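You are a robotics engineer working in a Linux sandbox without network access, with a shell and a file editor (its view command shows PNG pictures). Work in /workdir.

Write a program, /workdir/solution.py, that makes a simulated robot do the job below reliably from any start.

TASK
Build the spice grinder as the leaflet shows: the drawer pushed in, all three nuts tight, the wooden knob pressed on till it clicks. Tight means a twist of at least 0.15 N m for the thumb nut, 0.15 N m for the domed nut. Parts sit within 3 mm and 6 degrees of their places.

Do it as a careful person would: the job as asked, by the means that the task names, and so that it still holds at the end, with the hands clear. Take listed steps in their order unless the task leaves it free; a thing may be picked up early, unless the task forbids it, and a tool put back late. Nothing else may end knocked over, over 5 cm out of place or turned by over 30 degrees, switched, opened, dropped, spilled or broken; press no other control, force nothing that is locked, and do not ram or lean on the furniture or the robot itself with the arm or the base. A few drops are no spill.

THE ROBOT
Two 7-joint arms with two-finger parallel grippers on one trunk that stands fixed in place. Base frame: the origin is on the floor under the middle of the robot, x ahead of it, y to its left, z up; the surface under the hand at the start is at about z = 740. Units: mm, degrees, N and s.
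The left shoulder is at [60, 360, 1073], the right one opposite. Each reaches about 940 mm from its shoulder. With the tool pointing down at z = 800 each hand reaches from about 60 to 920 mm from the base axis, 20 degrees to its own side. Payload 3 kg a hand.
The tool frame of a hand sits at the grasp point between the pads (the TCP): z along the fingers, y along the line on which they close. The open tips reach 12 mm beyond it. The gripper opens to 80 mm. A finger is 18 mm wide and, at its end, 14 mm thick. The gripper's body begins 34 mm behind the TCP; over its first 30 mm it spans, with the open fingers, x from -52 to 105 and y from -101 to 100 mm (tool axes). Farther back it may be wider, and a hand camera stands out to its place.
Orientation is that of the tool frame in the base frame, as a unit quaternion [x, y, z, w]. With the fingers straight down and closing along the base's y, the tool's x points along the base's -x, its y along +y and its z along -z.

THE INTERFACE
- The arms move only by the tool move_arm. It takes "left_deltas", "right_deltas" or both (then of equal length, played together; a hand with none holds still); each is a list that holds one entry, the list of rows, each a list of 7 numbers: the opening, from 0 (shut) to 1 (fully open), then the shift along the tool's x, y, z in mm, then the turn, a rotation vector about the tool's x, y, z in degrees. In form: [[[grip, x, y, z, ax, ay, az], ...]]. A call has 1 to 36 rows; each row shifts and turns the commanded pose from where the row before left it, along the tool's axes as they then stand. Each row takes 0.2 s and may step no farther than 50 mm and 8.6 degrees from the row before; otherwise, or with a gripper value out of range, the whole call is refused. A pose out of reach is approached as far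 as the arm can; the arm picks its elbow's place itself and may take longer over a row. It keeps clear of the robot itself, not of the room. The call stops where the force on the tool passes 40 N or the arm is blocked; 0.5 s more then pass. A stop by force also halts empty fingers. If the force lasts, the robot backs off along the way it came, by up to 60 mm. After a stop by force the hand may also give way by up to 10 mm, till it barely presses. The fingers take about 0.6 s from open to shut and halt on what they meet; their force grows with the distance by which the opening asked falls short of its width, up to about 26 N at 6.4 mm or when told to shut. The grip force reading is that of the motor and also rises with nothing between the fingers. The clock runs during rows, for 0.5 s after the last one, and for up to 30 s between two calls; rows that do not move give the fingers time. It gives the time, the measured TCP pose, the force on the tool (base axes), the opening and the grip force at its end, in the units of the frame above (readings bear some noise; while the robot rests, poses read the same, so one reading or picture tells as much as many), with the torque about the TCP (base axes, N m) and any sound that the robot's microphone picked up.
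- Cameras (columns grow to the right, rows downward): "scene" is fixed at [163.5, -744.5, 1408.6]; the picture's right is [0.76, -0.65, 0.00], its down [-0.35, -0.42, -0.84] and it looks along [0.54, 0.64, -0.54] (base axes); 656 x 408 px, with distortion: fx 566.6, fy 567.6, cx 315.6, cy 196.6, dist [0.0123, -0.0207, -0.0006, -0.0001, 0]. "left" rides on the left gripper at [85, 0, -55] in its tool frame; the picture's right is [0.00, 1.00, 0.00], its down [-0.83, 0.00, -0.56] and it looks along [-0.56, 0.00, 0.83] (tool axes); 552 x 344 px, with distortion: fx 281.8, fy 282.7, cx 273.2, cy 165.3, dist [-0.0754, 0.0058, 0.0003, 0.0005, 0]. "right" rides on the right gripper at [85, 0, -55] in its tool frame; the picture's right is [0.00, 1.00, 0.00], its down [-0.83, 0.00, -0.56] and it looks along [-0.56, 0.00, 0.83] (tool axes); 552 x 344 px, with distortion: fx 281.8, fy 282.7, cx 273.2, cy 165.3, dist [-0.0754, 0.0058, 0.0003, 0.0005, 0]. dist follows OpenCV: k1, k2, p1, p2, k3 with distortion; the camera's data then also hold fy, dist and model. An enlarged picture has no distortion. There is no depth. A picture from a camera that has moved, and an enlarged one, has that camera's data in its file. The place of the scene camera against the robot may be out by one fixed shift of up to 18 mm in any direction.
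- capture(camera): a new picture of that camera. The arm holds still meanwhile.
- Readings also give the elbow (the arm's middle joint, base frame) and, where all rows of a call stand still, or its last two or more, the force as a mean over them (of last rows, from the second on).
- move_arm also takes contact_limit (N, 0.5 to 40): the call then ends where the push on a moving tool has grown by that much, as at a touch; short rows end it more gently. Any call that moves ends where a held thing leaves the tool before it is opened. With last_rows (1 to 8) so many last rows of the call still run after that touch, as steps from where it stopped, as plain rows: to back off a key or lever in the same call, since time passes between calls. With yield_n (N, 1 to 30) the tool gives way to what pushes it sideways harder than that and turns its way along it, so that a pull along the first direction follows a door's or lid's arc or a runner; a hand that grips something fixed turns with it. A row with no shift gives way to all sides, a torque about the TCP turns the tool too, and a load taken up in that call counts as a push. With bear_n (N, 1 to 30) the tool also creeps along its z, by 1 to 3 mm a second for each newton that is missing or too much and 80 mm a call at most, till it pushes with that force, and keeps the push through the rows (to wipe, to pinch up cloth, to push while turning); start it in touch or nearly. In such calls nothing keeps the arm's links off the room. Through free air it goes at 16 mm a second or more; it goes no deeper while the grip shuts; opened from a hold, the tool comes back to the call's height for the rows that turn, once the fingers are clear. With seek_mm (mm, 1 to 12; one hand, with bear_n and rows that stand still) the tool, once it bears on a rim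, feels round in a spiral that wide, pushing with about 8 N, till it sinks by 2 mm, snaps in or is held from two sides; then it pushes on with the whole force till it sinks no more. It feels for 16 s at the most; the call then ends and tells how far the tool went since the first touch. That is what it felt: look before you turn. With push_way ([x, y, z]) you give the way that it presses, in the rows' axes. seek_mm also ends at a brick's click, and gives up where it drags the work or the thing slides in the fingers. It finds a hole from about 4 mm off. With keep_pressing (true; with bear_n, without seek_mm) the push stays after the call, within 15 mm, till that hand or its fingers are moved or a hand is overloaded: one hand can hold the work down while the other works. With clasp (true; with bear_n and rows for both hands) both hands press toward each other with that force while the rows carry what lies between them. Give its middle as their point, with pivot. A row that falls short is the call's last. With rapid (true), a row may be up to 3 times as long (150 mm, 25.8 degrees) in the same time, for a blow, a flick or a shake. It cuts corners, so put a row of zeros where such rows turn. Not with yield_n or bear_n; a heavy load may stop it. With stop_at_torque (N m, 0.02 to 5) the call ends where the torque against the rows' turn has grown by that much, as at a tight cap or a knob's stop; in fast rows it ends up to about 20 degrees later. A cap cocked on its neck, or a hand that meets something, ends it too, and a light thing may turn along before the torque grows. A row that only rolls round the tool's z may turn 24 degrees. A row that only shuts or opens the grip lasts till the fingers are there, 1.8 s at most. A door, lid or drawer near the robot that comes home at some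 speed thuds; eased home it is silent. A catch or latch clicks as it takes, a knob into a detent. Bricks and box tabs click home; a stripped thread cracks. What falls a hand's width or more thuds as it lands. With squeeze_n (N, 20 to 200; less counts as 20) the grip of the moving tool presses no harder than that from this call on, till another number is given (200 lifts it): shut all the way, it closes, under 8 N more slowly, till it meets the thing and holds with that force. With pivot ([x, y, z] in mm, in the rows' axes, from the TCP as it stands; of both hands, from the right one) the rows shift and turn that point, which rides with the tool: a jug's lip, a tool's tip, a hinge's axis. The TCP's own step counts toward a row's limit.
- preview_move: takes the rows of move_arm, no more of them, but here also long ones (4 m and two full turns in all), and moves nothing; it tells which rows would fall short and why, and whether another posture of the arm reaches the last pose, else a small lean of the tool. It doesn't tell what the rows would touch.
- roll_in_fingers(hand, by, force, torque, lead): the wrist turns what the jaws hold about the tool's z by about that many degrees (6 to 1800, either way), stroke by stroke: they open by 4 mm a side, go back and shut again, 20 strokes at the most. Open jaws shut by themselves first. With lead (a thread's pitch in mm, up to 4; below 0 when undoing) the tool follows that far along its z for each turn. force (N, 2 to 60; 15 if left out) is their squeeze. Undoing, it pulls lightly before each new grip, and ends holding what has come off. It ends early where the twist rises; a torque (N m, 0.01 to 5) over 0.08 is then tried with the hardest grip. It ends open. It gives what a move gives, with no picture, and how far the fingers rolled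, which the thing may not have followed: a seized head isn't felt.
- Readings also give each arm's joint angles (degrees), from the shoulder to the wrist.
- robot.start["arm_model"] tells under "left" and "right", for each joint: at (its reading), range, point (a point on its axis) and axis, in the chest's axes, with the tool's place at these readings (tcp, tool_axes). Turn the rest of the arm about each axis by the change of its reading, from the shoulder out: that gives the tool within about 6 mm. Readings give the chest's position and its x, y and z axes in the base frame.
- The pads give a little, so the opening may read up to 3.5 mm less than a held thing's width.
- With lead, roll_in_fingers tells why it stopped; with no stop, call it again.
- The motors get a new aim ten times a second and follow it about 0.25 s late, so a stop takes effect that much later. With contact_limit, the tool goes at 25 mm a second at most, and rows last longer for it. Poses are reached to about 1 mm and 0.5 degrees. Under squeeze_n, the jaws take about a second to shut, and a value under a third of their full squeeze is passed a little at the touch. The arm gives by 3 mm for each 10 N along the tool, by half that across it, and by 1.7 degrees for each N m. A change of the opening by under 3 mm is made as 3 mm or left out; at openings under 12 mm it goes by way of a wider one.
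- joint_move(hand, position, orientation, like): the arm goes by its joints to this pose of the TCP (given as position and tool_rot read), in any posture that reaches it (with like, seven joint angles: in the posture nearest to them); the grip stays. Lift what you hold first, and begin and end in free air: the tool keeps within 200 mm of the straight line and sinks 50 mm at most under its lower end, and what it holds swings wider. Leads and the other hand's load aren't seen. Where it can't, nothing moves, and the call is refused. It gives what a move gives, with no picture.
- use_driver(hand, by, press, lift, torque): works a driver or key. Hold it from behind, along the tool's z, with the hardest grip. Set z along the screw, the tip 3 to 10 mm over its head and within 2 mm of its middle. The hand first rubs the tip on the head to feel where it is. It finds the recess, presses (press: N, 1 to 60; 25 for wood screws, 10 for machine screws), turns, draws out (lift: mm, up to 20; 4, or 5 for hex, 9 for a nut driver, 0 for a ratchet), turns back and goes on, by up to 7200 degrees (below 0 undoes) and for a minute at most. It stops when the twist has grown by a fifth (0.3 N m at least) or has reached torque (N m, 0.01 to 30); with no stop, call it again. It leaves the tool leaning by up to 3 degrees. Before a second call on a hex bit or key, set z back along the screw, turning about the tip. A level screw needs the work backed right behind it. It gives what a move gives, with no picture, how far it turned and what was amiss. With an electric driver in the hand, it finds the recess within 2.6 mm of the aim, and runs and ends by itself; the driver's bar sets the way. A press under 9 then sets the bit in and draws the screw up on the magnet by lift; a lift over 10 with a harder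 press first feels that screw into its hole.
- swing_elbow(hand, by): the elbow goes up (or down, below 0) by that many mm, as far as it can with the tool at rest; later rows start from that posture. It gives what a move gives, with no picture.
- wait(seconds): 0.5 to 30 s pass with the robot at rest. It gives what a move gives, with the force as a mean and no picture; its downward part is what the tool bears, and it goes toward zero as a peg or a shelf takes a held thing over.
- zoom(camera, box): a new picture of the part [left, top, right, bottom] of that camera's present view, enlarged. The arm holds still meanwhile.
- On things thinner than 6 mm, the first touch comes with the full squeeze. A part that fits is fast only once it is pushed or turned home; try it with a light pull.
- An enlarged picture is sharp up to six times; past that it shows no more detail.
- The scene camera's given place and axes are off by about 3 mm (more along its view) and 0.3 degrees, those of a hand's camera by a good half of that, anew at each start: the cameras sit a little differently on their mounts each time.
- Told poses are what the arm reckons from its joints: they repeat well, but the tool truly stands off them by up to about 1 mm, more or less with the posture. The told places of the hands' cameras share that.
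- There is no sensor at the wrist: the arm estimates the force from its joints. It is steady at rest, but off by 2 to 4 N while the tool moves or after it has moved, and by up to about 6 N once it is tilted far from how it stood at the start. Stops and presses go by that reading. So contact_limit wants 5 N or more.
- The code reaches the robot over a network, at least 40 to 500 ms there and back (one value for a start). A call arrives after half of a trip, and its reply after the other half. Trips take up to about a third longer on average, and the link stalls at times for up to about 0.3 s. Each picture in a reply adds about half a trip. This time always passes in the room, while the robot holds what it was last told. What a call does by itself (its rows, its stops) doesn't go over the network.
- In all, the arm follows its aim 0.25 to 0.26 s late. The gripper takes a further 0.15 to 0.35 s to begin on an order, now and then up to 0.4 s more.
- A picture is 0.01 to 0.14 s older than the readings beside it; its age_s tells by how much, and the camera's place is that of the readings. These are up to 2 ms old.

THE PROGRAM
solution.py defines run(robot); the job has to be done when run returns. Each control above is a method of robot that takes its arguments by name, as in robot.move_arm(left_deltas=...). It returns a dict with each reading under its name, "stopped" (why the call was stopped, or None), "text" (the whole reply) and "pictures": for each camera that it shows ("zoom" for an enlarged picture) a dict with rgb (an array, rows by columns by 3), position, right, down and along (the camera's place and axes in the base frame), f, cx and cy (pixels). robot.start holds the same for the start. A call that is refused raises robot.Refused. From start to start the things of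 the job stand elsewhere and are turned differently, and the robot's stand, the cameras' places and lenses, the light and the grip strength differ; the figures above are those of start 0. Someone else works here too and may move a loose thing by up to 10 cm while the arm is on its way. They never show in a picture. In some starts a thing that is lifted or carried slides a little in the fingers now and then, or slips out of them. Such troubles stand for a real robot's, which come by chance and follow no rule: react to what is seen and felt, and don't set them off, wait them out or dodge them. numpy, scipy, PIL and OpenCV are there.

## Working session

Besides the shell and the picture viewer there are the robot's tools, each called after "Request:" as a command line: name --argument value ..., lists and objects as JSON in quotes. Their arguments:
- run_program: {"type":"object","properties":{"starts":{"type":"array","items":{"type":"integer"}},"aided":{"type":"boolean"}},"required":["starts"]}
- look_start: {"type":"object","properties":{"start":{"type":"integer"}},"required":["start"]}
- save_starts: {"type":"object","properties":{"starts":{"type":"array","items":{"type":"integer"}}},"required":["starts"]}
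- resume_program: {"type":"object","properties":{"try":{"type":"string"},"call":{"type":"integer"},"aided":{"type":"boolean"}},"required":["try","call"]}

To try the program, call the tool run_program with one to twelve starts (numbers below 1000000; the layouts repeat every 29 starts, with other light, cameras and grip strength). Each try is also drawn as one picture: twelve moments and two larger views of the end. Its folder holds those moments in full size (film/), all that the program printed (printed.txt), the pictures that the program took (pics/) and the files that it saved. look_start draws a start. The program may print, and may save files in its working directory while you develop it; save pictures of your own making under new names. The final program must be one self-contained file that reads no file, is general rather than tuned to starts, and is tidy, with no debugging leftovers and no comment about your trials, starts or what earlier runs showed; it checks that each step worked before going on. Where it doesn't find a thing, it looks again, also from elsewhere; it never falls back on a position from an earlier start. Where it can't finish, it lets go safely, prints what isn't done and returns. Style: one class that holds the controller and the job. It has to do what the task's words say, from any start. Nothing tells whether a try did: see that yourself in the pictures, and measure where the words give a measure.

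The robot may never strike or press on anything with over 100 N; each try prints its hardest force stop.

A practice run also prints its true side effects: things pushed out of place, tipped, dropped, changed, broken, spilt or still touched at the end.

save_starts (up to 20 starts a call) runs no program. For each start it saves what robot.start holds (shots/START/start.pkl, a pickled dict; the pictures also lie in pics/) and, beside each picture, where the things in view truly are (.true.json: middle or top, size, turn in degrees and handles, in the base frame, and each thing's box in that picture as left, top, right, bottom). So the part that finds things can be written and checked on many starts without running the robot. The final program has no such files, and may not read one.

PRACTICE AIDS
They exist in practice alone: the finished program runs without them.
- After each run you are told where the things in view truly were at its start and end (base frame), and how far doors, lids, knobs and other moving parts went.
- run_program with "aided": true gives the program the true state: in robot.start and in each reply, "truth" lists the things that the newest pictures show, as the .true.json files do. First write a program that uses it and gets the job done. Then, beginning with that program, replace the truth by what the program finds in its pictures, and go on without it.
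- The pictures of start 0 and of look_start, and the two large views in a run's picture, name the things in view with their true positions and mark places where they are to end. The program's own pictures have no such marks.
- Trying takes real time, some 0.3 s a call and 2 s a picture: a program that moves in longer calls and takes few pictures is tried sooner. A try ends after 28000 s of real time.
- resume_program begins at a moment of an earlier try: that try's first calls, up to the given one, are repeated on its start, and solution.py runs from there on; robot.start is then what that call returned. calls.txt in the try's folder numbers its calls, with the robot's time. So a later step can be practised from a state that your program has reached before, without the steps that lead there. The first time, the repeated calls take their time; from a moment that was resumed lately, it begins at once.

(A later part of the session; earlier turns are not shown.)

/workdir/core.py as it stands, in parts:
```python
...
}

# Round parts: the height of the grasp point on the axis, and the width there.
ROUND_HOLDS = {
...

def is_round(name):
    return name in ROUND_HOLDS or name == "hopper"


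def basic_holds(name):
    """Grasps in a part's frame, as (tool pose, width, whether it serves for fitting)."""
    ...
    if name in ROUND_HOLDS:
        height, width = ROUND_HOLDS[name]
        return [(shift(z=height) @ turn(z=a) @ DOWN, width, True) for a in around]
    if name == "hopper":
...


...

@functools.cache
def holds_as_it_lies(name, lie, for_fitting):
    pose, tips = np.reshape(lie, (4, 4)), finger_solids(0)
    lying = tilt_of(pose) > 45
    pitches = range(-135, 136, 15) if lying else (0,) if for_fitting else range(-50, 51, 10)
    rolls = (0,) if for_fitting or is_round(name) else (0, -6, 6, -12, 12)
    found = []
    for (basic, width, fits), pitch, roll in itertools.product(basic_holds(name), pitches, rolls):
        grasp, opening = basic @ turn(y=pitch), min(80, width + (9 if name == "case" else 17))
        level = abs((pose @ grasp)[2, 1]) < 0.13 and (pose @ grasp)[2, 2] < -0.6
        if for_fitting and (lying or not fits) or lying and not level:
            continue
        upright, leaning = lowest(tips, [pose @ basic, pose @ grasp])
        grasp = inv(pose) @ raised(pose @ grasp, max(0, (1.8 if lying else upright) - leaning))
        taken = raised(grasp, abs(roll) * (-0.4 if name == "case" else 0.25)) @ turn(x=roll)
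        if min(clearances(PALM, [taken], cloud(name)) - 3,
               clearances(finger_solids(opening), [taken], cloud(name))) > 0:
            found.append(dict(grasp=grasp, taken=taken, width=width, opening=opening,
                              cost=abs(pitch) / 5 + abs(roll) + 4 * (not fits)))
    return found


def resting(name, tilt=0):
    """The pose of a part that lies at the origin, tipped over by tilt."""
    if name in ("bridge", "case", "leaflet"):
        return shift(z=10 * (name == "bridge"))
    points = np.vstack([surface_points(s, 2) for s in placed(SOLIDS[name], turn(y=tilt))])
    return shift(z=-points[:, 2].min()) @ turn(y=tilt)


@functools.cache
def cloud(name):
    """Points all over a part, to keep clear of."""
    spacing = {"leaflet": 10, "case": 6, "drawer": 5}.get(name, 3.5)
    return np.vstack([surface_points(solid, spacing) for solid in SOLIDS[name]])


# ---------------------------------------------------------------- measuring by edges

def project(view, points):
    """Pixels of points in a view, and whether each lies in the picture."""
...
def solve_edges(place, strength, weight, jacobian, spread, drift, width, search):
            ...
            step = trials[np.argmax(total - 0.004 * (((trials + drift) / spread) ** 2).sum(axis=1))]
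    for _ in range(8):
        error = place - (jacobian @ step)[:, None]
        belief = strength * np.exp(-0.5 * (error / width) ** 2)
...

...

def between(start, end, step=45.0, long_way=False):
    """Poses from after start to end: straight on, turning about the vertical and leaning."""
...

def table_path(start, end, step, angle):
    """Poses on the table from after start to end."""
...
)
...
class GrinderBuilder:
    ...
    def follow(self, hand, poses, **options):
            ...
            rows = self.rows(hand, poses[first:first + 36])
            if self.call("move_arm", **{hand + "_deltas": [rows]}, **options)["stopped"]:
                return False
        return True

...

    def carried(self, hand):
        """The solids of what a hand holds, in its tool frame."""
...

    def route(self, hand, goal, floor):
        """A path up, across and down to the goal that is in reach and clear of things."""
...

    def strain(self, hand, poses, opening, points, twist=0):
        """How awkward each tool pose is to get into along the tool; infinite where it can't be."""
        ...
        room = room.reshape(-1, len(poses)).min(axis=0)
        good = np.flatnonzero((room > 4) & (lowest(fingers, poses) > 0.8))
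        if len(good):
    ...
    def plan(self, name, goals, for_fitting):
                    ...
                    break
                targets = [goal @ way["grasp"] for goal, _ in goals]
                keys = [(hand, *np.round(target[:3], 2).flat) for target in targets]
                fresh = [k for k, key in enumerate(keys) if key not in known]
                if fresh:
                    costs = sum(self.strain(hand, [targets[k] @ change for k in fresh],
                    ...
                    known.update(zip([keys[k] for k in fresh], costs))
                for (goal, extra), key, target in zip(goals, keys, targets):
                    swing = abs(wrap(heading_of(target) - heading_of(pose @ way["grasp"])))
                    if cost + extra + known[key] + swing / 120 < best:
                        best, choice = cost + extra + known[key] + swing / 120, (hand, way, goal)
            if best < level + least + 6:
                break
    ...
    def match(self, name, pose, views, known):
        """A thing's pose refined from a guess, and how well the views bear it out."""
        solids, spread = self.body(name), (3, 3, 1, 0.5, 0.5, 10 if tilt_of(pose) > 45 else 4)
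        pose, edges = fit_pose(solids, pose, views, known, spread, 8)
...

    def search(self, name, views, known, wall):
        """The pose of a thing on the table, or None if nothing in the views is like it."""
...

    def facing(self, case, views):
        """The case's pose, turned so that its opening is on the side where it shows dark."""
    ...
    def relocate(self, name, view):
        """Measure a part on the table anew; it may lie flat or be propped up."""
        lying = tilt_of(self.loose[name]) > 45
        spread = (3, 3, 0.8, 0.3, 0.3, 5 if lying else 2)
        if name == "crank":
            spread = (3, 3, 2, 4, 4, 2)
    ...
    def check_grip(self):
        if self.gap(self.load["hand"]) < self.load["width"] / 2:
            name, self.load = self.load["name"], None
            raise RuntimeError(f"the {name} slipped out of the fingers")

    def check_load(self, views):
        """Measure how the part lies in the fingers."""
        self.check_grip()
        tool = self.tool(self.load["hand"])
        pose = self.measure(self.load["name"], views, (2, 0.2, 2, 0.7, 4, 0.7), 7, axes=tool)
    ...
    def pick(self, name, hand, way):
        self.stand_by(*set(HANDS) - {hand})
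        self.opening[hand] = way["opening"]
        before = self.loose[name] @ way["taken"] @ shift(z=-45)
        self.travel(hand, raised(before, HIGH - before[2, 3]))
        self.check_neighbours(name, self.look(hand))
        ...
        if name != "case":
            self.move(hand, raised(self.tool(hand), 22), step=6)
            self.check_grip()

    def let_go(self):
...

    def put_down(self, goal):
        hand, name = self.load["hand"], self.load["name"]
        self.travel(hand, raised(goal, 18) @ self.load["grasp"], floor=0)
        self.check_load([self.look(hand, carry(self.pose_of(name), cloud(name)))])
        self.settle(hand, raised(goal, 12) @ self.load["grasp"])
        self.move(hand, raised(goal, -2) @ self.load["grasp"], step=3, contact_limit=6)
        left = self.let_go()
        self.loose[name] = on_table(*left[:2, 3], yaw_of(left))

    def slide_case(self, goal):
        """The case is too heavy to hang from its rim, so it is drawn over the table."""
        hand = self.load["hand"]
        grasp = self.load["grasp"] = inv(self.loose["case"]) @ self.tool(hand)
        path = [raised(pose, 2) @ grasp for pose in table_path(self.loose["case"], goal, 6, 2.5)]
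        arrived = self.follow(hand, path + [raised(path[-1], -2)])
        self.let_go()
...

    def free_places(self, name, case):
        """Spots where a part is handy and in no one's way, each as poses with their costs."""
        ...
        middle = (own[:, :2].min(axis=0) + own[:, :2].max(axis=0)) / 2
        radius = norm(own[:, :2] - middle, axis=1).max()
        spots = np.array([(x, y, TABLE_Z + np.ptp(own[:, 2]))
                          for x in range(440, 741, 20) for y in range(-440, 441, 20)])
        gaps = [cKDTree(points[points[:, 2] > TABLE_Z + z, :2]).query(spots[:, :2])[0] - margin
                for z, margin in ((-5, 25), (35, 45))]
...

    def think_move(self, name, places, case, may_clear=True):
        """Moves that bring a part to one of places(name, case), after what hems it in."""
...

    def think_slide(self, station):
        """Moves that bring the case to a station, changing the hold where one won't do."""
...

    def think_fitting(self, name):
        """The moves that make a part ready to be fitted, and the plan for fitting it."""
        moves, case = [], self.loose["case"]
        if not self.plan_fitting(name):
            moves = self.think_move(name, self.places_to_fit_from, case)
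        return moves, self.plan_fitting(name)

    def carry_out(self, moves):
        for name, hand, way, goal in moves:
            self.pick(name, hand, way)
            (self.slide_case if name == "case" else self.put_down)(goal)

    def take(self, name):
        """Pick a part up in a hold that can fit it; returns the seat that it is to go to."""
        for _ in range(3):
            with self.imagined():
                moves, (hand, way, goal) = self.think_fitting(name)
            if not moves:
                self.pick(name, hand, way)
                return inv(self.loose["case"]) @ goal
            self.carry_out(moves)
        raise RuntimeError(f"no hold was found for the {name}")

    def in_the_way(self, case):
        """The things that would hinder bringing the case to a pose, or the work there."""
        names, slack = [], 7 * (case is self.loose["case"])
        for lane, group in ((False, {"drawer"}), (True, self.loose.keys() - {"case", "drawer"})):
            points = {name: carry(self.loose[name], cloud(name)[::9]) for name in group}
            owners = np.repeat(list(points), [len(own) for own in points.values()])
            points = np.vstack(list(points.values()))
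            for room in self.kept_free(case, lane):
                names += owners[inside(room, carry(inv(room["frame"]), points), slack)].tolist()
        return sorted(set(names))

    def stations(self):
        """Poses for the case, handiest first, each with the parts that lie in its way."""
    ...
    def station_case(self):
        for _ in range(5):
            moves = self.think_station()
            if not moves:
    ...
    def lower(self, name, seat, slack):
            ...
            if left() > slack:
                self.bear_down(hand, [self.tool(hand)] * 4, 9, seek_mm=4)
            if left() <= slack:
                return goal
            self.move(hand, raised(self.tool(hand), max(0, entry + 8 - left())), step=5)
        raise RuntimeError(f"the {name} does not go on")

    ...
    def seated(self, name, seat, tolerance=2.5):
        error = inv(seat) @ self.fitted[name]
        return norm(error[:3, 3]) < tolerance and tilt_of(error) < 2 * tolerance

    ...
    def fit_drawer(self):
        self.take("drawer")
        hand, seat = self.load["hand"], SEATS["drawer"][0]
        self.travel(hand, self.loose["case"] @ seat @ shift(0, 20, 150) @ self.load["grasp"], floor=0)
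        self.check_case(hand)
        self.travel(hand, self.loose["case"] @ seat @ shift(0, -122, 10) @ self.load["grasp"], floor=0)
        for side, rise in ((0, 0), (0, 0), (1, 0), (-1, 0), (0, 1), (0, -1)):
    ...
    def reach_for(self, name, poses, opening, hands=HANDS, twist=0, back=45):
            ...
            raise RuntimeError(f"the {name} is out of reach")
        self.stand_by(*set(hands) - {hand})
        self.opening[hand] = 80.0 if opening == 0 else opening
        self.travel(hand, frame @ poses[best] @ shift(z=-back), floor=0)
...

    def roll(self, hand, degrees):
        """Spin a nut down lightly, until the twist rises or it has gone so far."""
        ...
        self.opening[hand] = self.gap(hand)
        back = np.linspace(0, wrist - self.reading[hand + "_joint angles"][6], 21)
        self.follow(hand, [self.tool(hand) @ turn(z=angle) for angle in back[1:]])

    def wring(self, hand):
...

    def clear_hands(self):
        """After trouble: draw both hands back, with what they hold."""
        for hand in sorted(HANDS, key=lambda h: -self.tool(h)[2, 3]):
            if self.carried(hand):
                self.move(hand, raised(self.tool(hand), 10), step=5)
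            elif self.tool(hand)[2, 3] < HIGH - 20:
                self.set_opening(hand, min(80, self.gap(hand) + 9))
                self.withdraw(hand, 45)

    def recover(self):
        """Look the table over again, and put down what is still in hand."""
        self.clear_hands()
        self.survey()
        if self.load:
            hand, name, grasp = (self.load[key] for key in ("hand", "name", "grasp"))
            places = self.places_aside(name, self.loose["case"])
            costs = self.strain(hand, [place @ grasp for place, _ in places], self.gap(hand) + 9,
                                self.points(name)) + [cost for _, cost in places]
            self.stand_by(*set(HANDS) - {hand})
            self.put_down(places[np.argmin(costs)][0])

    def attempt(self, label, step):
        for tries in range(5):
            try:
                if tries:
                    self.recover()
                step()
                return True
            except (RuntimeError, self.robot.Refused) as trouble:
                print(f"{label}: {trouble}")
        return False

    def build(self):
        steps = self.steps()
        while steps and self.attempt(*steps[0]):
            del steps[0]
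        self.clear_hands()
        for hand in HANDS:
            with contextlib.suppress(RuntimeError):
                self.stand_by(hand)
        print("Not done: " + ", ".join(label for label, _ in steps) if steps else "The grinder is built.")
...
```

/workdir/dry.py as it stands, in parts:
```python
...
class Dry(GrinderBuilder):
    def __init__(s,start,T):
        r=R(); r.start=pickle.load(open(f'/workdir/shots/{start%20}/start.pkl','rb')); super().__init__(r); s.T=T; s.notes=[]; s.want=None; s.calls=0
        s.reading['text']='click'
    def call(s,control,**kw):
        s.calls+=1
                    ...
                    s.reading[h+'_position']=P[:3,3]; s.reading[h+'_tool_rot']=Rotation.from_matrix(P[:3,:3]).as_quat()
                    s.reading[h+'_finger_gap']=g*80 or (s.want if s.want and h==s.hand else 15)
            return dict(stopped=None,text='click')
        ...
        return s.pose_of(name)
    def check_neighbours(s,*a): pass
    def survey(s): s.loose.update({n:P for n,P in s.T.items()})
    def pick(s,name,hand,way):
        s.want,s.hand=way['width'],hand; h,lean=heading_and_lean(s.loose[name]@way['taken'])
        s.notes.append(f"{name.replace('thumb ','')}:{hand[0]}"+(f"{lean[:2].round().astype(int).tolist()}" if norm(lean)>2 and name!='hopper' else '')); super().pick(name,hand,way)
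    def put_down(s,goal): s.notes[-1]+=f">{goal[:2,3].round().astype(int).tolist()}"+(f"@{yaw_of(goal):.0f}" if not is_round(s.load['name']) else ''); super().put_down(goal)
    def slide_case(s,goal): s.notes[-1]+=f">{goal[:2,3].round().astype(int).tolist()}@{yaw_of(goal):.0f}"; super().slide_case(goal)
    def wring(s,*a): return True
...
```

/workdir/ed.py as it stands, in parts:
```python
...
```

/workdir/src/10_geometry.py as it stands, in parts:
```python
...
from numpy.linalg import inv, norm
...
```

```bash
cd /workdir && cp -r src src_v1 && python - <<'E'
from ed import F
h=F('25')
h.cut('# Round parts: the height','def is_round','''# Round parts: the height of the grasp point on the axis, the width there, and the
# height of the middle of the band that is gripped.
ROUND_HOLDS = {
    "ring": (25.5, 51.5, 16.5), "shaft": (75, 11, 55), "first thumb nut": (15, 23, 9.4),
    "second thumb nut": (15, 23, 9.4), "bushing": (20, 25.5, 10.5), "collar": (14, 39, 4.5),
    "domed nut": (15, 24.5, 9.2), "knob": (29, 29, 26.5),
}
# The tilts at which round parts come to rest on the table, the usual one first.
TILTS = {
    "ring": (0, 63, 90, 180), "shaft": (0, 84), "hopper": (0, 68, 180),
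    "first thumb nut": (0, 48, 90, 180), "second thumb nut": (0, 48, 90, 180),
    "bushing": (0, 56, 90, 180), "collar": (0, 90, 180), "domed nut": (0, 42, 90, 168),
    "knob": (80, 0, 133, 180),
}


def is_tipped(pose):
    return tilt_of(pose) > 30


''')
h.rep('''    return name in ROUND_HOLDS or name == "hopper"''','''    return name in TILTS''')
h.rep('''def basic_holds(name):''','''def basic_holds(name, tipped):''').rep('''        height, width = ROUND_HOLDS[name]
        return [(shift(z=height) @''','''        height, width, band = ROUND_HOLDS[name]
        return [(shift(z=band if tipped else height) @''')
h.cut('''@functools.cache
def holds_as_it_lies''','''@functools.cache
def cloud''','''@functools.cache
def holds_as_it_lies(name, lie, for_fitting):
    pose, tips = np.reshape(lie, (4, 4)), finger_solids(0)
    tipped = is_tipped(pose)
    pitches = (0,) if for_fitting else range(-50, 51, 10)
    rolls = (0,) if for_fitting or is_round(name) else (0, -6, 6, -12, 12)
    banded = tipped and name in ROUND_HOLDS
    if banded:
        pitches = () if for_fitting else range(-180, 180, 10)
    found = []
    for (basic, width, fits), pitch, roll in itertools.product(basic_holds(name, tipped), pitches, rolls):
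        grasp = basic @ turn(y=pitch) @ shift(z=-4 * banded)
        opening, (_, slant, descent, _) = min(80, width + (9 if name == "case" else 17)), (pose @ grasp)[2]
        if for_fitting and (tipped or not fits) or tipped and descent > -0.6 or banded and abs(slant) > 0.13:
            continue
        upright, leaning = lowest(tips, [pose @ basic, pose @ grasp])
        grasp = inv(pose) @ raised(pose @ grasp, max(0, (1.8 if tipped else upright) - leaning))
        taken = raised(grasp, abs(roll) * (-0.4 if name == "case" else 0.25)) @ turn(x=roll)
        if min(clearances(PALM, [taken], cloud(name)) - 3,
               clearances(finger_solids(opening), [taken], cloud(name))) > 0:
            lean = tilt_of(pose @ grasp @ DOWN) if banded else abs(pitch)
            found.append(dict(grasp=grasp, taken=taken, width=width, opening=opening,
                              cost=lean / 5 + abs(roll) + 4 * (not fits)))
    return found


def resting(name, tilt):
    """The pose of a part that lies at the origin, tipped over by tilt."""
    return shift(z=-carry(turn(y=tilt), cloud(name))[:, 2].min() if tilt else 0) @ turn(y=tilt)


def lies(name):
    """The ways in which a thing may lie at the origin, the usual first, each with its turns."""
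    if name == "leaflet":
        return [(np.eye(4), range(-114, -65, 3))]
    if is_round(name):
        return [(resting(name, tilt), range(0, 360 if tilt % 180 else 1, 20)) for tilt in TILTS[name]]
    heights = (10, 0) if name == "bridge" else (0,)
    return [(shift(z=z), range(0, 180 if name in ("bridge", "rest") else 360, 8)) for z in heights]


def centred(name, pose, place):
    """A part's pose shifted so that its middle is over a place."""
    points = carry(pose, cloud(name))[:, :2]
    return shift(*place[:2] - (points.min(axis=0) + points.max(axis=0)) / 2) @ pose


''')
a=F('50')
a.cut('def between(','def table_path','''def between(start, end, step=45.0, long_way=False, via=()):
    """Poses from after start to end: straight on, turning about the vertical and leaning."""
    (heading, lean), (last_heading, last_lean) = heading_and_lean(start), heading_and_lean(end)
    swing = wrap(last_heading - heading)
    swing -= 360 * np.sign(swing) * long_way
    corners = np.array([start[:3, 3], *via, end[:3, 3]])
    gone = np.r_[0, np.cumsum(norm(np.diff(corners, axis=0), axis=1) + 1e-6)]
    count = int(max(gone[-1] / step, (abs(swing) + norm(last_lean - lean)) / 8)) + 1
    shares = np.arange(1, count + 1) / count
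    poses = np.tile(np.eye(4), (count, 1, 1))
    poses[:, :3, 3] = np.transpose([np.interp(shares * gone[-1], gone, axis) for axis in corners.T])
    poses[:, :3, :3] = (Rotation.from_rotvec(np.outer(heading + shares * swing, UP), degrees=True)
                        * Rotation.from_matrix(DOWN[:3, :3])
                        * Rotation.from_rotvec(lean + np.outer(shares, last_lean - lean), degrees=True)
                        ).as_matrix()
    return list(poses)


def at_height(pose, height):
    return raised(pose, height - pose[2, 3])


def map_cells(points):
    cells = np.rint((points[..., :2] - GRID[0, 0]) / CELL).astype(int)
    return tuple(np.moveaxis(np.clip(cells, 0, np.array(GRID.shape[:2]) - 1), -1, 0))


def height_map(points, margin):
    """For each grid cell, the height that clears the table and all points by a margin."""
    heights = np.full(GRID.shape[:2], TABLE_Z + 5, np.float32)
    np.maximum.at(heights, map_cells(points), points[:, 2])
    size = 2 * round((margin + 5) / CELL) + 1
    return cv2.dilate(heights, cv2.getStructuringElement(cv2.MORPH_ELLIPSE, (size, size))) + margin


def clear_heights(heights, shape, poses):
    """For each tool pose, the height at which the points of a shape pass over a map."""
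    poses = np.array(poses)
    points = shape @ poses[:, :3, :3].transpose(0, 2, 1) + poses[:, None, :3, 3] * (1, 1, 0)
    return (heights[map_cells(points)] - points[..., 2]).max(axis=1)


''')
r=F('60')
r.rep('''            if self.call("move_arm", **{hand + "_deltas": [rows]}, **options)["stopped"]:
                return False
''','''            stopped = self.call("move_arm", **{hand + "_deltas": [rows]}, **options)["stopped"]
            if self.carried(hand) and not self.opening[hand]:
                self.check_grip()
            if stopped:
                return False
''')
r.cut('    def route(','    def strain(','''    def courses(self, hand, goal, floor, margin):
        """Ways over the table to above the goal, the best first. A load is kept low."""
        start, load = self.tool(hand), self.carried(hand)
        solids = PALM + finger_solids(self.gap(hand) if load else 80)
        shape = np.vstack([surface_points(s, 14) for s in solids] + [surface_points(s, 6) for s in load])
        heights = height_map(self.obstacles(), margin)
        first, last = at_height(start, 0), at_height(goal, 0)
        vias = [[(560, np.clip((start[1, 3] + goal[1, 3]) / 2, -350, 350), 0)], []]
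        if load:
            vias += [[carry(turn(z=angle), (radius, 0, 0)) + place[:3, 3]] for angle in range(0, 360, 45)
                     for radius, place in ((150, last), (170, (first + last) / 2))]
        else:
            floor = max(floor, min(start[2, 3], goal[2, 3]))
        options = []
        for via, long_way in itertools.product(vias, (False, True)):
            poses = [first] + between(first, last, 20 if load else 30, long_way, via)
            needed = np.maximum(clear_heights(heights, shape, poses), floor)
            needed = ndimage.maximum_filter1d(needed, 3)
            needed = ndimage.grey_closing(needed, 5 if load else 2 * len(poses) + 1, mode="constant")
            risk = len(poses) + (needed - needed.min()).sum() / 30 + 99 * long_way
            if load:
                places = carry(inv(self.loose["case"]), [pose[:3, 3] for pose in poses])
                risk += 6 * np.count_nonzero(np.abs(places[:, :2]).max(axis=1) < 75)
            options.append((risk, [at_height(pose, z) for pose, z in zip(poses, needed)]))
        return [course for _, course in sorted(options, key=lambda option: option[0])]

    def route(self, hand, goal, floor):
        """A path up, across and down to the goal that is in reach and clear of things."""
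        start, load, points = self.tool(hand), self.carried(hand), self.obstacles()
        closing = PALM + finger_solids(self.gap(hand) if load else self.opening[hand])
        for margin in (14, 4):
            for extra, course in itertools.product((0, 40, 90), self.courses(hand, goal, floor, margin)):
                stops = [raised(pose, extra) for pose in course]
                stops[0] = at_height(start, max(start[2, 3], stops[0][2, 3]))
                stops[-1] = at_height(goal, max(goal[2, 3], stops[-1][2, 3]))
                legs = [between(a, b, 25 if load else 45) for a, b in zip([start] + stops, stops + [goal])
                        if not np.allclose(a, b, atol=0.01)]
                path = [pose for leg in legs for pose in leg] or [goal]
                joints, room = solve_arm(self.arms[hand], path)
                away = [norm(pose[:2, 3] - start[:2, 3]) > 1 for pose in path[:-1]] + [True]
                if (room[away].min() > 1 and np.abs(np.diff(joints, axis=0)).max(initial=0) < 60
                        and forearm_clearance(self.arms[hand], joints[away], points).min() > 0
                        and clearances(closing, between(stops[-1], goal, 15), points).min() > 1):
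                    return path
        raise RuntimeError(f"there is no free path for the {hand} hand")

    def travel(self, hand, goal, floor=HIGH):
        if not self.follow(hand, self.route(hand, goal, floor)):
            raise RuntimeError(f"the {hand} hand was stopped on its way")
        if norm(self.tool(hand)[:3, 3] - goal[:3, 3]) > 12:
            raise RuntimeError(f"the {hand} hand fell short")

    def contorted(self, hand):
        """Whether an arm has drifted far from the posture that the plans reckon with."""
        joints = solve_arm(self.arms[hand], [self.tool(hand)])[0]
        elbow = arm_posture(self.arms[hand], joints)[2][3, 0]
        return (norm(elbow - self.reading[hand + "_elbow"]) > 110
                or np.abs(joints[0] - self.reading[hand + "_joint angles"]).max() > 80)

    def stand_by(self, *hands):
        """Take hands out of the way, and give their arms their easy posture back."""
        for hand in hands:
            pose = STANDBY[hand]
            if norm(self.tool(hand)[:3, 3] - pose[:3, 3]) > 20:
                self.travel(hand, pose)
            if self.contorted(hand):
                self.straighten(hand)

    def straighten(self, hand):
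        pose = STANDBY[hand]
        self.call("joint_move", hand=hand, position=pose[:3, 3].tolist(),
                  orientation=Rotation.from_matrix(pose[:3, :3]).as_quat().tolist(),
                  like=solve_arm(self.arms[hand], [pose])[0][0].tolist())

    def make_way(self, hand, *idle):
        """Get ready to work with one hand."""
        self.stand_by(*[other for other in idle if other != hand])
        if self.contorted(hand):
            self.stand_by(hand)

''')
r.rep('''    def carried(self, hand):''','''    def obstacles(self):
        return self.points(self.load and self.load["name"]) if self.loose else np.zeros((0, 3))

    def carried(self, hand):''')
r.rep('''                targets = [goal @ way["grasp"] for goal, _ in goals]
''','''                targets = [goal @ way["grasp"] for goal, _ in goals]
                drops = np.clip(1.5 - lowest(finger_solids(0), targets), 0, 6) * is_tipped(pose)
                targets = [raised(target, drop) for target, drop in zip(targets, drops)]
''').rep('''                for (goal, extra), key, target in zip(goals, keys, targets):
                    swing = abs(wrap(heading_of(target) - heading_of(pose @ way["grasp"])))
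                    if cost + extra + known[key] + swing / 120 < best:
                        best, choice = cost + extra + known[key] + swing / 120, (hand, way, goal)
''','''                for (goal, extra), key, target, drop in zip(goals, keys, targets, drops):
                    swing = abs(wrap(heading_of(target) - heading_of(pose @ way["grasp"])))
                    total = cost + extra + known[key] + swing / 120 + drop
                    if total < best:
                        best, choice = total, (hand, way, goal)
''')
r.rep('''        good = np.flatnonzero((room > 4) & (lowest(fingers, poses) > 0.8))''','''        good = np.flatnonzero((room > 4) & (lowest(fingers, poses) > 0.8))''')
r.rep("10 if tilt_of(pose) > 45 else 4","10 if is_tipped(pose) else 4")
r.cut('    def search(','    def facing(','''    def search(self, name, views, known, wall, ways):
        """The pose of a thing on the table, or None if nothing in the views is like it."""
        allowed = GRID[..., 0] < wall - (70 if name == "leaflet" else 20)
        best, choice, layer = 0.0, None, layer_maker(views, known)
        for lie, yaws in ways:
            for score, guess in candidates(layer, self.body(name), lie, yaws, allowed, 3):
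                pose, likeness = self.match(name, guess, views, known) if score > 0.27 else (None, 0)
                if likeness and score + likeness > best:
                    best, choice = score + likeness, pose
        return choice

    def inspect(self, name):
        """Look closely from two sides at a part that may lie any way; tells whether it is there."""
        points = carry(self.loose[name], cloud(name))
        middle = (points.min(axis=0) + points.max(axis=0)) / 2
        hand, others, views = HANDS[int(middle[1] < 0)], self.solids(name), []
        poses = [shift(*middle[:2], HIGH) @ turn(z=heading) @ DOWN @ shift(x=ahead)
                 for heading in range(-60, 61, 30) for ahead in (40, 150)]
        poses = [pose for pose, room in zip(poses, solve_arm(self.arms[hand], poses)[1])
                 if room > 8 and not hidden(middle[None], (pose @ CAMERA_MOUNT)[:3, 3], others)[0]]
        if poses:
            self.make_way(hand, *HANDS)
            for pose in (poses[0], poses[-1]):
                self.travel(hand, pose)
                views.append(self.look(hand, middle + 1.3 * (points - middle)))
            guesses = [centred(name, on_table(0, 0, yaw) @ lie, middle)
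                       for lie, yaws in lies(name) for yaw in yaws] if is_round(name) else []
            for spread, starts in (((3, 3, 1, 1, 1, 8), [self.loose[name], *guesses]), ((1, 1, 2, 5, 5, 2), ())):
                pose = self.measure(name, views, spread, 8, guesses=starts)
                if pose is None:
                    return False
                self.loose[name] = levelled(pose) if tilt_of(pose) < 3 else pose
        return True

    def survey(self):
        """Find everything that lies on the table, from further places where need be."""
        missing = [name for name in SEARCH_ORDER if name not in self.fitted
                   and not (self.load and self.load["name"] == name)]
        views, known = [], []
        for stations in SURVEYS:
            any_way = bool(self.loose)
            views += self.sweep(stations)
            if len(self.camera_fix) < len(HANDS):
                self.calibrate(views)
            wall = wall_distance(views)
            for name in [name for name in missing if name in self.loose]:
                guess = self.loose[name]
                if name == "case":
                    guess = on_table(*guess[:2, 3], yaw_of(guess))
                pose, likeness = self.match(name, guess, views, self.solids(name, *self.fitted))
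                if likeness:
                    self.loose[name] = pose
                    known += placed(self.body(name), pose)
                    missing.remove(name)
            for name in list(missing):
                pose = self.search(name, views, known, wall, lies(name)[:None if any_way else 1])
                if pose is None:
                    continue
                if name == "case" and "drawer" not in self.fitted:
                    pose = self.facing(pose, views)
                self.loose[name] = pose
                if any_way and name in SEATS and not self.inspect(name):
                    del self.loose[name]
                    continue
                known += placed(self.body(name), self.loose[name])
                missing.remove(name)
            if not missing:
                return
        raise RuntimeError("not found: " + ", ".join(missing))

''')
r.rep('''        lying = tilt_of(self.loose[name]) > 45
        spread = (3, 3, 0.8, 0.3, 0.3, 5 if lying else 2)
''','''        spread = (3, 3, 0.8, 0.3, 0.3, 5 if is_tipped(self.loose[name]) else 2)
''')
r.rep('''            name, self.load = self.load["name"], None
            raise''','''            name, self.load = self.load["name"], None
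            if name != "case":
                del self.loose[name]
            raise''')
r.rep('''        self.check_grip()
        tool = self.tool(self.load["hand"])''','''        tool = self.tool(self.load["hand"])''')
F('10').rep('from scipy.spatial import cKDTree','from scipy import ndimage\nfrom scipy.spatial import cKDTree')
j=F('70')
j.rep('''        self.stand_by(*set(HANDS) - {hand})
        self.opening[hand] = way["opening"]''','''        self.make_way(hand, *HANDS)
        self.opening[hand] = way["opening"]''').rep("self.travel(hand, raised(before, HIGH - before[2, 3]))","self.travel(hand, at_height(before, HIGH))")
j.rep('''            self.move(hand, raised(self.tool(hand), 22), step=6)
            self.check_grip()
''','''            self.move(hand, raised(self.tool(hand), 18), step=6)
''')
j.cut('    def put_down(','    def slide_case(','''    def put_down(self, goal):
        """Set the part in hand on the table; one that is not upright may roll or topple."""
        hand, name = self.load["hand"], self.load["name"]
        self.travel(hand, raised(goal, 18) @ self.load["grasp"], floor=0)
        self.check_load([self.look(hand, carry(self.pose_of(name), cloud(name)))])
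        self.settle(hand, raised(goal, 12) @ self.load["grasp"])
        tips = lowest(finger_solids(self.gap(hand) + 9), [goal @ self.load["grasp"]])[0]
        self.move(hand, raised(goal, max(-2, 0.5 - tips)) @ self.load["grasp"], step=3, contact_limit=6)
        left = self.let_go()
        if not is_tipped(goal):
            self.loose[name] = on_table(*left[:2, 3], yaw_of(left))
        elif not self.inspect(name):
            raise RuntimeError(f"the {name} has rolled away")

''')
j.rep('''        radius = norm(own[:, :2] - middle, axis=1).max()
''','''        radius = norm(own[:, :2] - middle, axis=1).max()
        if lying:
            radius = max(radius, np.ptp(own[:, 2]) / 2) + 15
''').rep('def free_places(self, name, case):','def free_places(self, name, case, lying=False):')
j.cut('    def think_move(','    def think_slide(','''    def places_to_lie(self, name, case):
        """Places where a part that cannot be stood up at once lies better than it does."""
        places, pose = [], self.pose_of(name)
        tilts = [tilt for tilt in TILTS[name] if 0 < tilt < min(tilt_of(pose) + 10, 100)]
        spin = np.degrees(np.arctan2(-pose[2, 1], -pose[2, 0]))
        for spot, tilt in itertools.product(self.free_places(name, case, True)[:5], tilts):
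            for place, cost in spot:
                head = carry(place, (120, 0, 0)) - case[:3, 3]
                goal = centred(name, place @ resting(name, tilt) @ turn(z=-spin), place[:3, 3])
                places.append((goal, cost + tilt / 10 + max(0, 230 - norm(head)) / 8))
        return places

    def think_move(self, name, places, case, may_clear=True):
        """Moves that bring a part to one of places(name, case), after what hems it in."""
        moves = []
        for _ in range(3 if may_clear else 1):
            choice = self.plan(name, places(name, case), False)
            if not choice and is_round(name) and is_tipped(self.loose[name]):
                choice = self.plan(name, self.places_to_lie(name, case), False)
            if choice:
                self.loose[name] = choice[2]
                return moves + [(name, *choice)]
            if may_clear:
                moves += self.think_move(self.neighbour(name), self.places_aside, case, False)
        raise RuntimeError(f"the {name} cannot be taken")

''')
j.cut('    def think_fitting(','    def in_the_way(','''    def think_fitting(self, name):
        """The moves that make a part ready to be fitted, and the plan for fitting it."""
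        moves = []
        for _ in range(4):
            choice = self.plan_fitting(name)
            if choice:
                return moves, choice
            moves += self.think_move(name, self.places_to_fit_from, self.loose["case"])
        raise RuntimeError(f"no hold was found for the {name}")

    def carry_out(self, moves):
        """Make moves, up to one whose outcome calls for a new plan."""
        for name, hand, way, goal in moves:
            self.pick(name, hand, way)
            (self.slide_case if name == "case" else self.put_down)(goal)
            if is_tipped(goal):
                return

    def make_ready(self, name):
        """Bring a part to where it can be fitted from; returns the hand, hold and seat for that."""
        for _ in range(6):
            with self.imagined():
                moves, (hand, way, goal) = self.think_fitting(name)
            if not moves:
                return hand, way, inv(self.loose["case"]) @ goal
            self.carry_out(moves)
        raise RuntimeError(f"the {name} cannot be made ready")

    def take(self, name):
        """Pick a part up in a hold that can fit it; returns the seat that it is to go to."""
        hand, way, seat = self.make_ready(name)
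        self.pick(name, hand, way)
        return seat

''')
j.rep('''        for _ in range(5):
            moves = self.think_station()''','''        for _ in range(8):
            moves = self.think_station()''')
j.rep('''        self.take("drawer")
        hand, seat = self.load["hand"], SEATS["drawer"][0]
        self.travel(hand, self.loose["case"] @ seat @ shift(0, 20, 150) @ self.load["grasp"], floor=0)
        self.check_case(hand)
''','''        (hand, way, _), seat = self.make_ready("drawer"), SEATS["drawer"][0]
        self.make_way(hand, *HANDS)
        self.travel(hand, self.loose["case"] @ seat @ shift(0, 20, 150) @ way["grasp"])
        self.check_case(hand)
        self.pick("drawer", hand, way)
''')
j.rep("        self.stand_by(*set(hands) - {hand})\n","        self.make_way(hand, *hands)\n")
j.rep("height, width = ROUND_HOLDS[name]","height, width, _ = ROUND_HOLDS[name]")
j.rep('''back = np.linspace(0, wrist - self.reading[hand + "_joint angles"][6], 21)
        self.follow(hand, [self.tool(hand) @ turn(z=angle) for angle in back[1:]])
''','''self.turn_wrist(hand, wrist)
''')
j.rep('''    def roll(self, hand, degrees):''','''    def turn_wrist(self, hand, angle):
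        """Roll the tool until the arm's last joint reads an angle."""
        turns = np.linspace(0, self.reading[hand + "_joint angles"][6] - angle, 16)
        self.follow(hand, [self.tool(hand) @ turn(z=part) for part in turns[1:]])

    def roll(self, hand, degrees):''')
j.rep('''                self.bear_down(hand, [self.tool(hand)] * 4, 9, seek_mm=4)
            if left() <= slack:
                return goal
''','''                self.bear_down(hand, [self.tool(hand)] * 4, 9, seek_mm=4)
                goal = self.aim(name, seat)
            if left() <= slack and norm(self.pose_of(name)[:2, 3] - goal[:2, 3]) < 3.5:
                return goal
''')
j.rep('''        return norm(error[:3, 3]) < tolerance and tilt_of(error) < 2 * tolerance''','''        play = 2 * (name in GUIDES)
        return max(abs(error[2, 3]), norm(error[:2, 3]) - play, tilt_of(error) / 2) < tolerance''')
j.cut('    def clear_hands(','    def build(','''    def clear_hands(self):
        """After trouble: draw both hands back, with what they hold."""
        for hand in sorted(HANDS, key=lambda h: -self.tool(h)[2, 3]):
            if self.carried(hand):
                self.move(hand, raised(self.tool(hand), 10), step=5)
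                continue
            if self.tool(hand)[2, 3] < HIGH - 20:
                self.set_opening(hand, min(80, max(self.gap(hand), self.opening[hand]) + 9))
                self.withdraw(hand, 45)
            low, high = self.arms[hand]["range"][6]
            wrist = self.reading[hand + "_joint angles"][6]
            if not low + 5 < wrist < high - 5:
                self.turn_wrist(hand, np.clip(wrist, low + 40, high - 40))
            self.opening[hand] = 80.0

    def recover(self):
        """Put down what is still in hand, and look the table over again."""
        self.clear_hands()
        if self.load:
            hand, name, grasp = (self.load[key] for key in ("hand", "name", "grasp"))
            places = self.places_aside(name, self.loose["case"])
            if is_round(name) and is_tipped(self.pose_of(name)):
                places += self.places_to_lie(name, self.loose["case"])
            costs = self.strain(hand, [raised(place, 4) @ grasp for place, _ in places],
                                self.gap(hand) + 9, self.points(name)) + [cost for _, cost in places]
            self.stand_by(*set(HANDS) - {hand})
            self.put_down(places[np.argmin(costs)][0])
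        self.survey()

    def attempt(self, label, step):
        for tries in range(8):
            try:
                if tries:
                    self.recover()
                step()
                return True
            except (RuntimeError, self.robot.Refused) as trouble:
                print(f"{label}: {trouble}")
        return False

''')
d=F('dry.py')
d.rep("    def check_neighbours(s,*a): pass\n","    def check_neighbours(s,*a): pass\n    def inspect(s,*a): return True\n    def contorted(s,*a): return False\n    def turn_wrist(s,*a): pass\n")
d.rep("s.reading['text']='click'","s.reading['text']='click'\n    clicked=property(lambda s:True,lambda s,v:None)")
d.rep("""+(f"@{yaw_of(goal):.0f}" if not is_round(s.load['name']) else ''); super().put_down(goal)""","""+(f"@{yaw_of(goal):.0f}" if not is_round(s.load['name']) else f"t{tilt_of(goal):.0f}"*bool(is_tipped(goal))); super().put_down(goal)""")
d.rep("s.reading[h+'_finger_gap']=g*80 or (s.want if s.want and h==s.hand else 15)","s.reading[h+'_finger_gap']=g*80 or (s.want if s.want and h==s.hand else 15)")
E
export OMP_NUM_THREADS=1; python dry.py 2 & python dry.py 1; wait; python t20.py 034_start2 13 4;  python t20.py 034_start9 13 4 | tail -n +3
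```

```text
2 FAIL case: there is no free path for the left hand 5s 0 
1 FAIL case: there is no free path for the right hand 25s 0 
{'leaflet': (-1, 1, 2, 0), 'case': (0, 0, 0, 0), 'drawer': (-1, -1, -1, 0), 'hopper': (-1, 0, 0, 63), 'bridge': (-1, 0, -1, 180), 'rest': (-1, 0, 0, 180), 'crank': (-1, 1, 0, 0), 'ring': (0, 0, 0, -140), 'knob': (-1, 0, 0, 1), 'collar': (-2, 0, 0, 155), 'bushing': (-1, 0, 0, 54), 'first thumb nut': (-2, 0, 0, -109), 'second thumb nut': (-1, 0, -1, -153), 'domed nut': (-1, 1, -1, -172), 'shaft': (-1, 0, 0, 78)}
{'leaflet': (948, -278, -90), 'case': (669, 47, -88), 'drawer': (834, 27, -154), 'hopper': (642, 406, 0), 'bridge': (757, -156, 82), 'rest': (729, -152, 82), 'crank': (426, -139, 118), 'ring': (683, 217, 0), 'knob': (586, -95, 51), 'collar': (512, -270, 0), 'bushing': (441, 148, 0), 'first thumb nut': (484, 8, 0), 'second thumb nut': (489, 91, 0), 'domed nut': (541, -12, 0), 'shaft': (775, 317, 0)}
[668.89  46.65 739.74] yaw -87.8 ['domed nut', None]  5
[640.  20. 740.] yaw 15.00 tilt  ['drawer'] the case cannot be brought there 3
[620.  40. 740.] yaw -45.00 tilt ['drawer'] the case cannot be brought there 3
[640.  60. 740.] yaw 15.00 tilt  ['drawer'] the case cannot be brought there 3
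[660.  20. 740.] yaw -120.00 til ['drawer'] the case cannot be brought there 3
```

```bash
cd /workdir && ls && wc -l src/*
```

```text
bias.pkl
build.py
core.py
d1.txt
d2.txt
devhooks.py
dry.py
dry_.py
dv.py
e1.py
e2.py
ed.py
feat.pkl
geo.py
got0.pkl
got1.pkl
got10.pkl
got11.pkl
got12.pkl
got13.pkl
got14.pkl
got15.pkl
got16.pkl
got17.pkl
got18.pkl
got19.pkl
got2.pkl
got3.pkl
got4.pkl
got5.pkl
got6.pkl
got7.pkl
got8.pkl
got9.pkl
lg.sh
lib0.py
m1.png
m2.png
mont.py
o1.txt
o2.txt
p.out
pics
poses.pkl
runs
shots
sm.sh
solution.py
src
src_v1
start0
t1.py
t10.py
t11.py
t12.py
t13.py
t14.py
t15.py
t16.py
t17.py
t18.py
t19.py
t2.py
t20.py
t3.py
t4.py
t5.py
t6.py
t7.py
t8.py
t9.py
tab.py
vf.py
vv.py
  209 src/10_geometry.py
   81 src/20_parts.py
  132 src/25_holds.py
  119 src/30_edges.py
  164 src/40_search.py
  156 src/50_arm.py
  442 src/60_robot.py
  655 src/70_job.py
 1958 total
```

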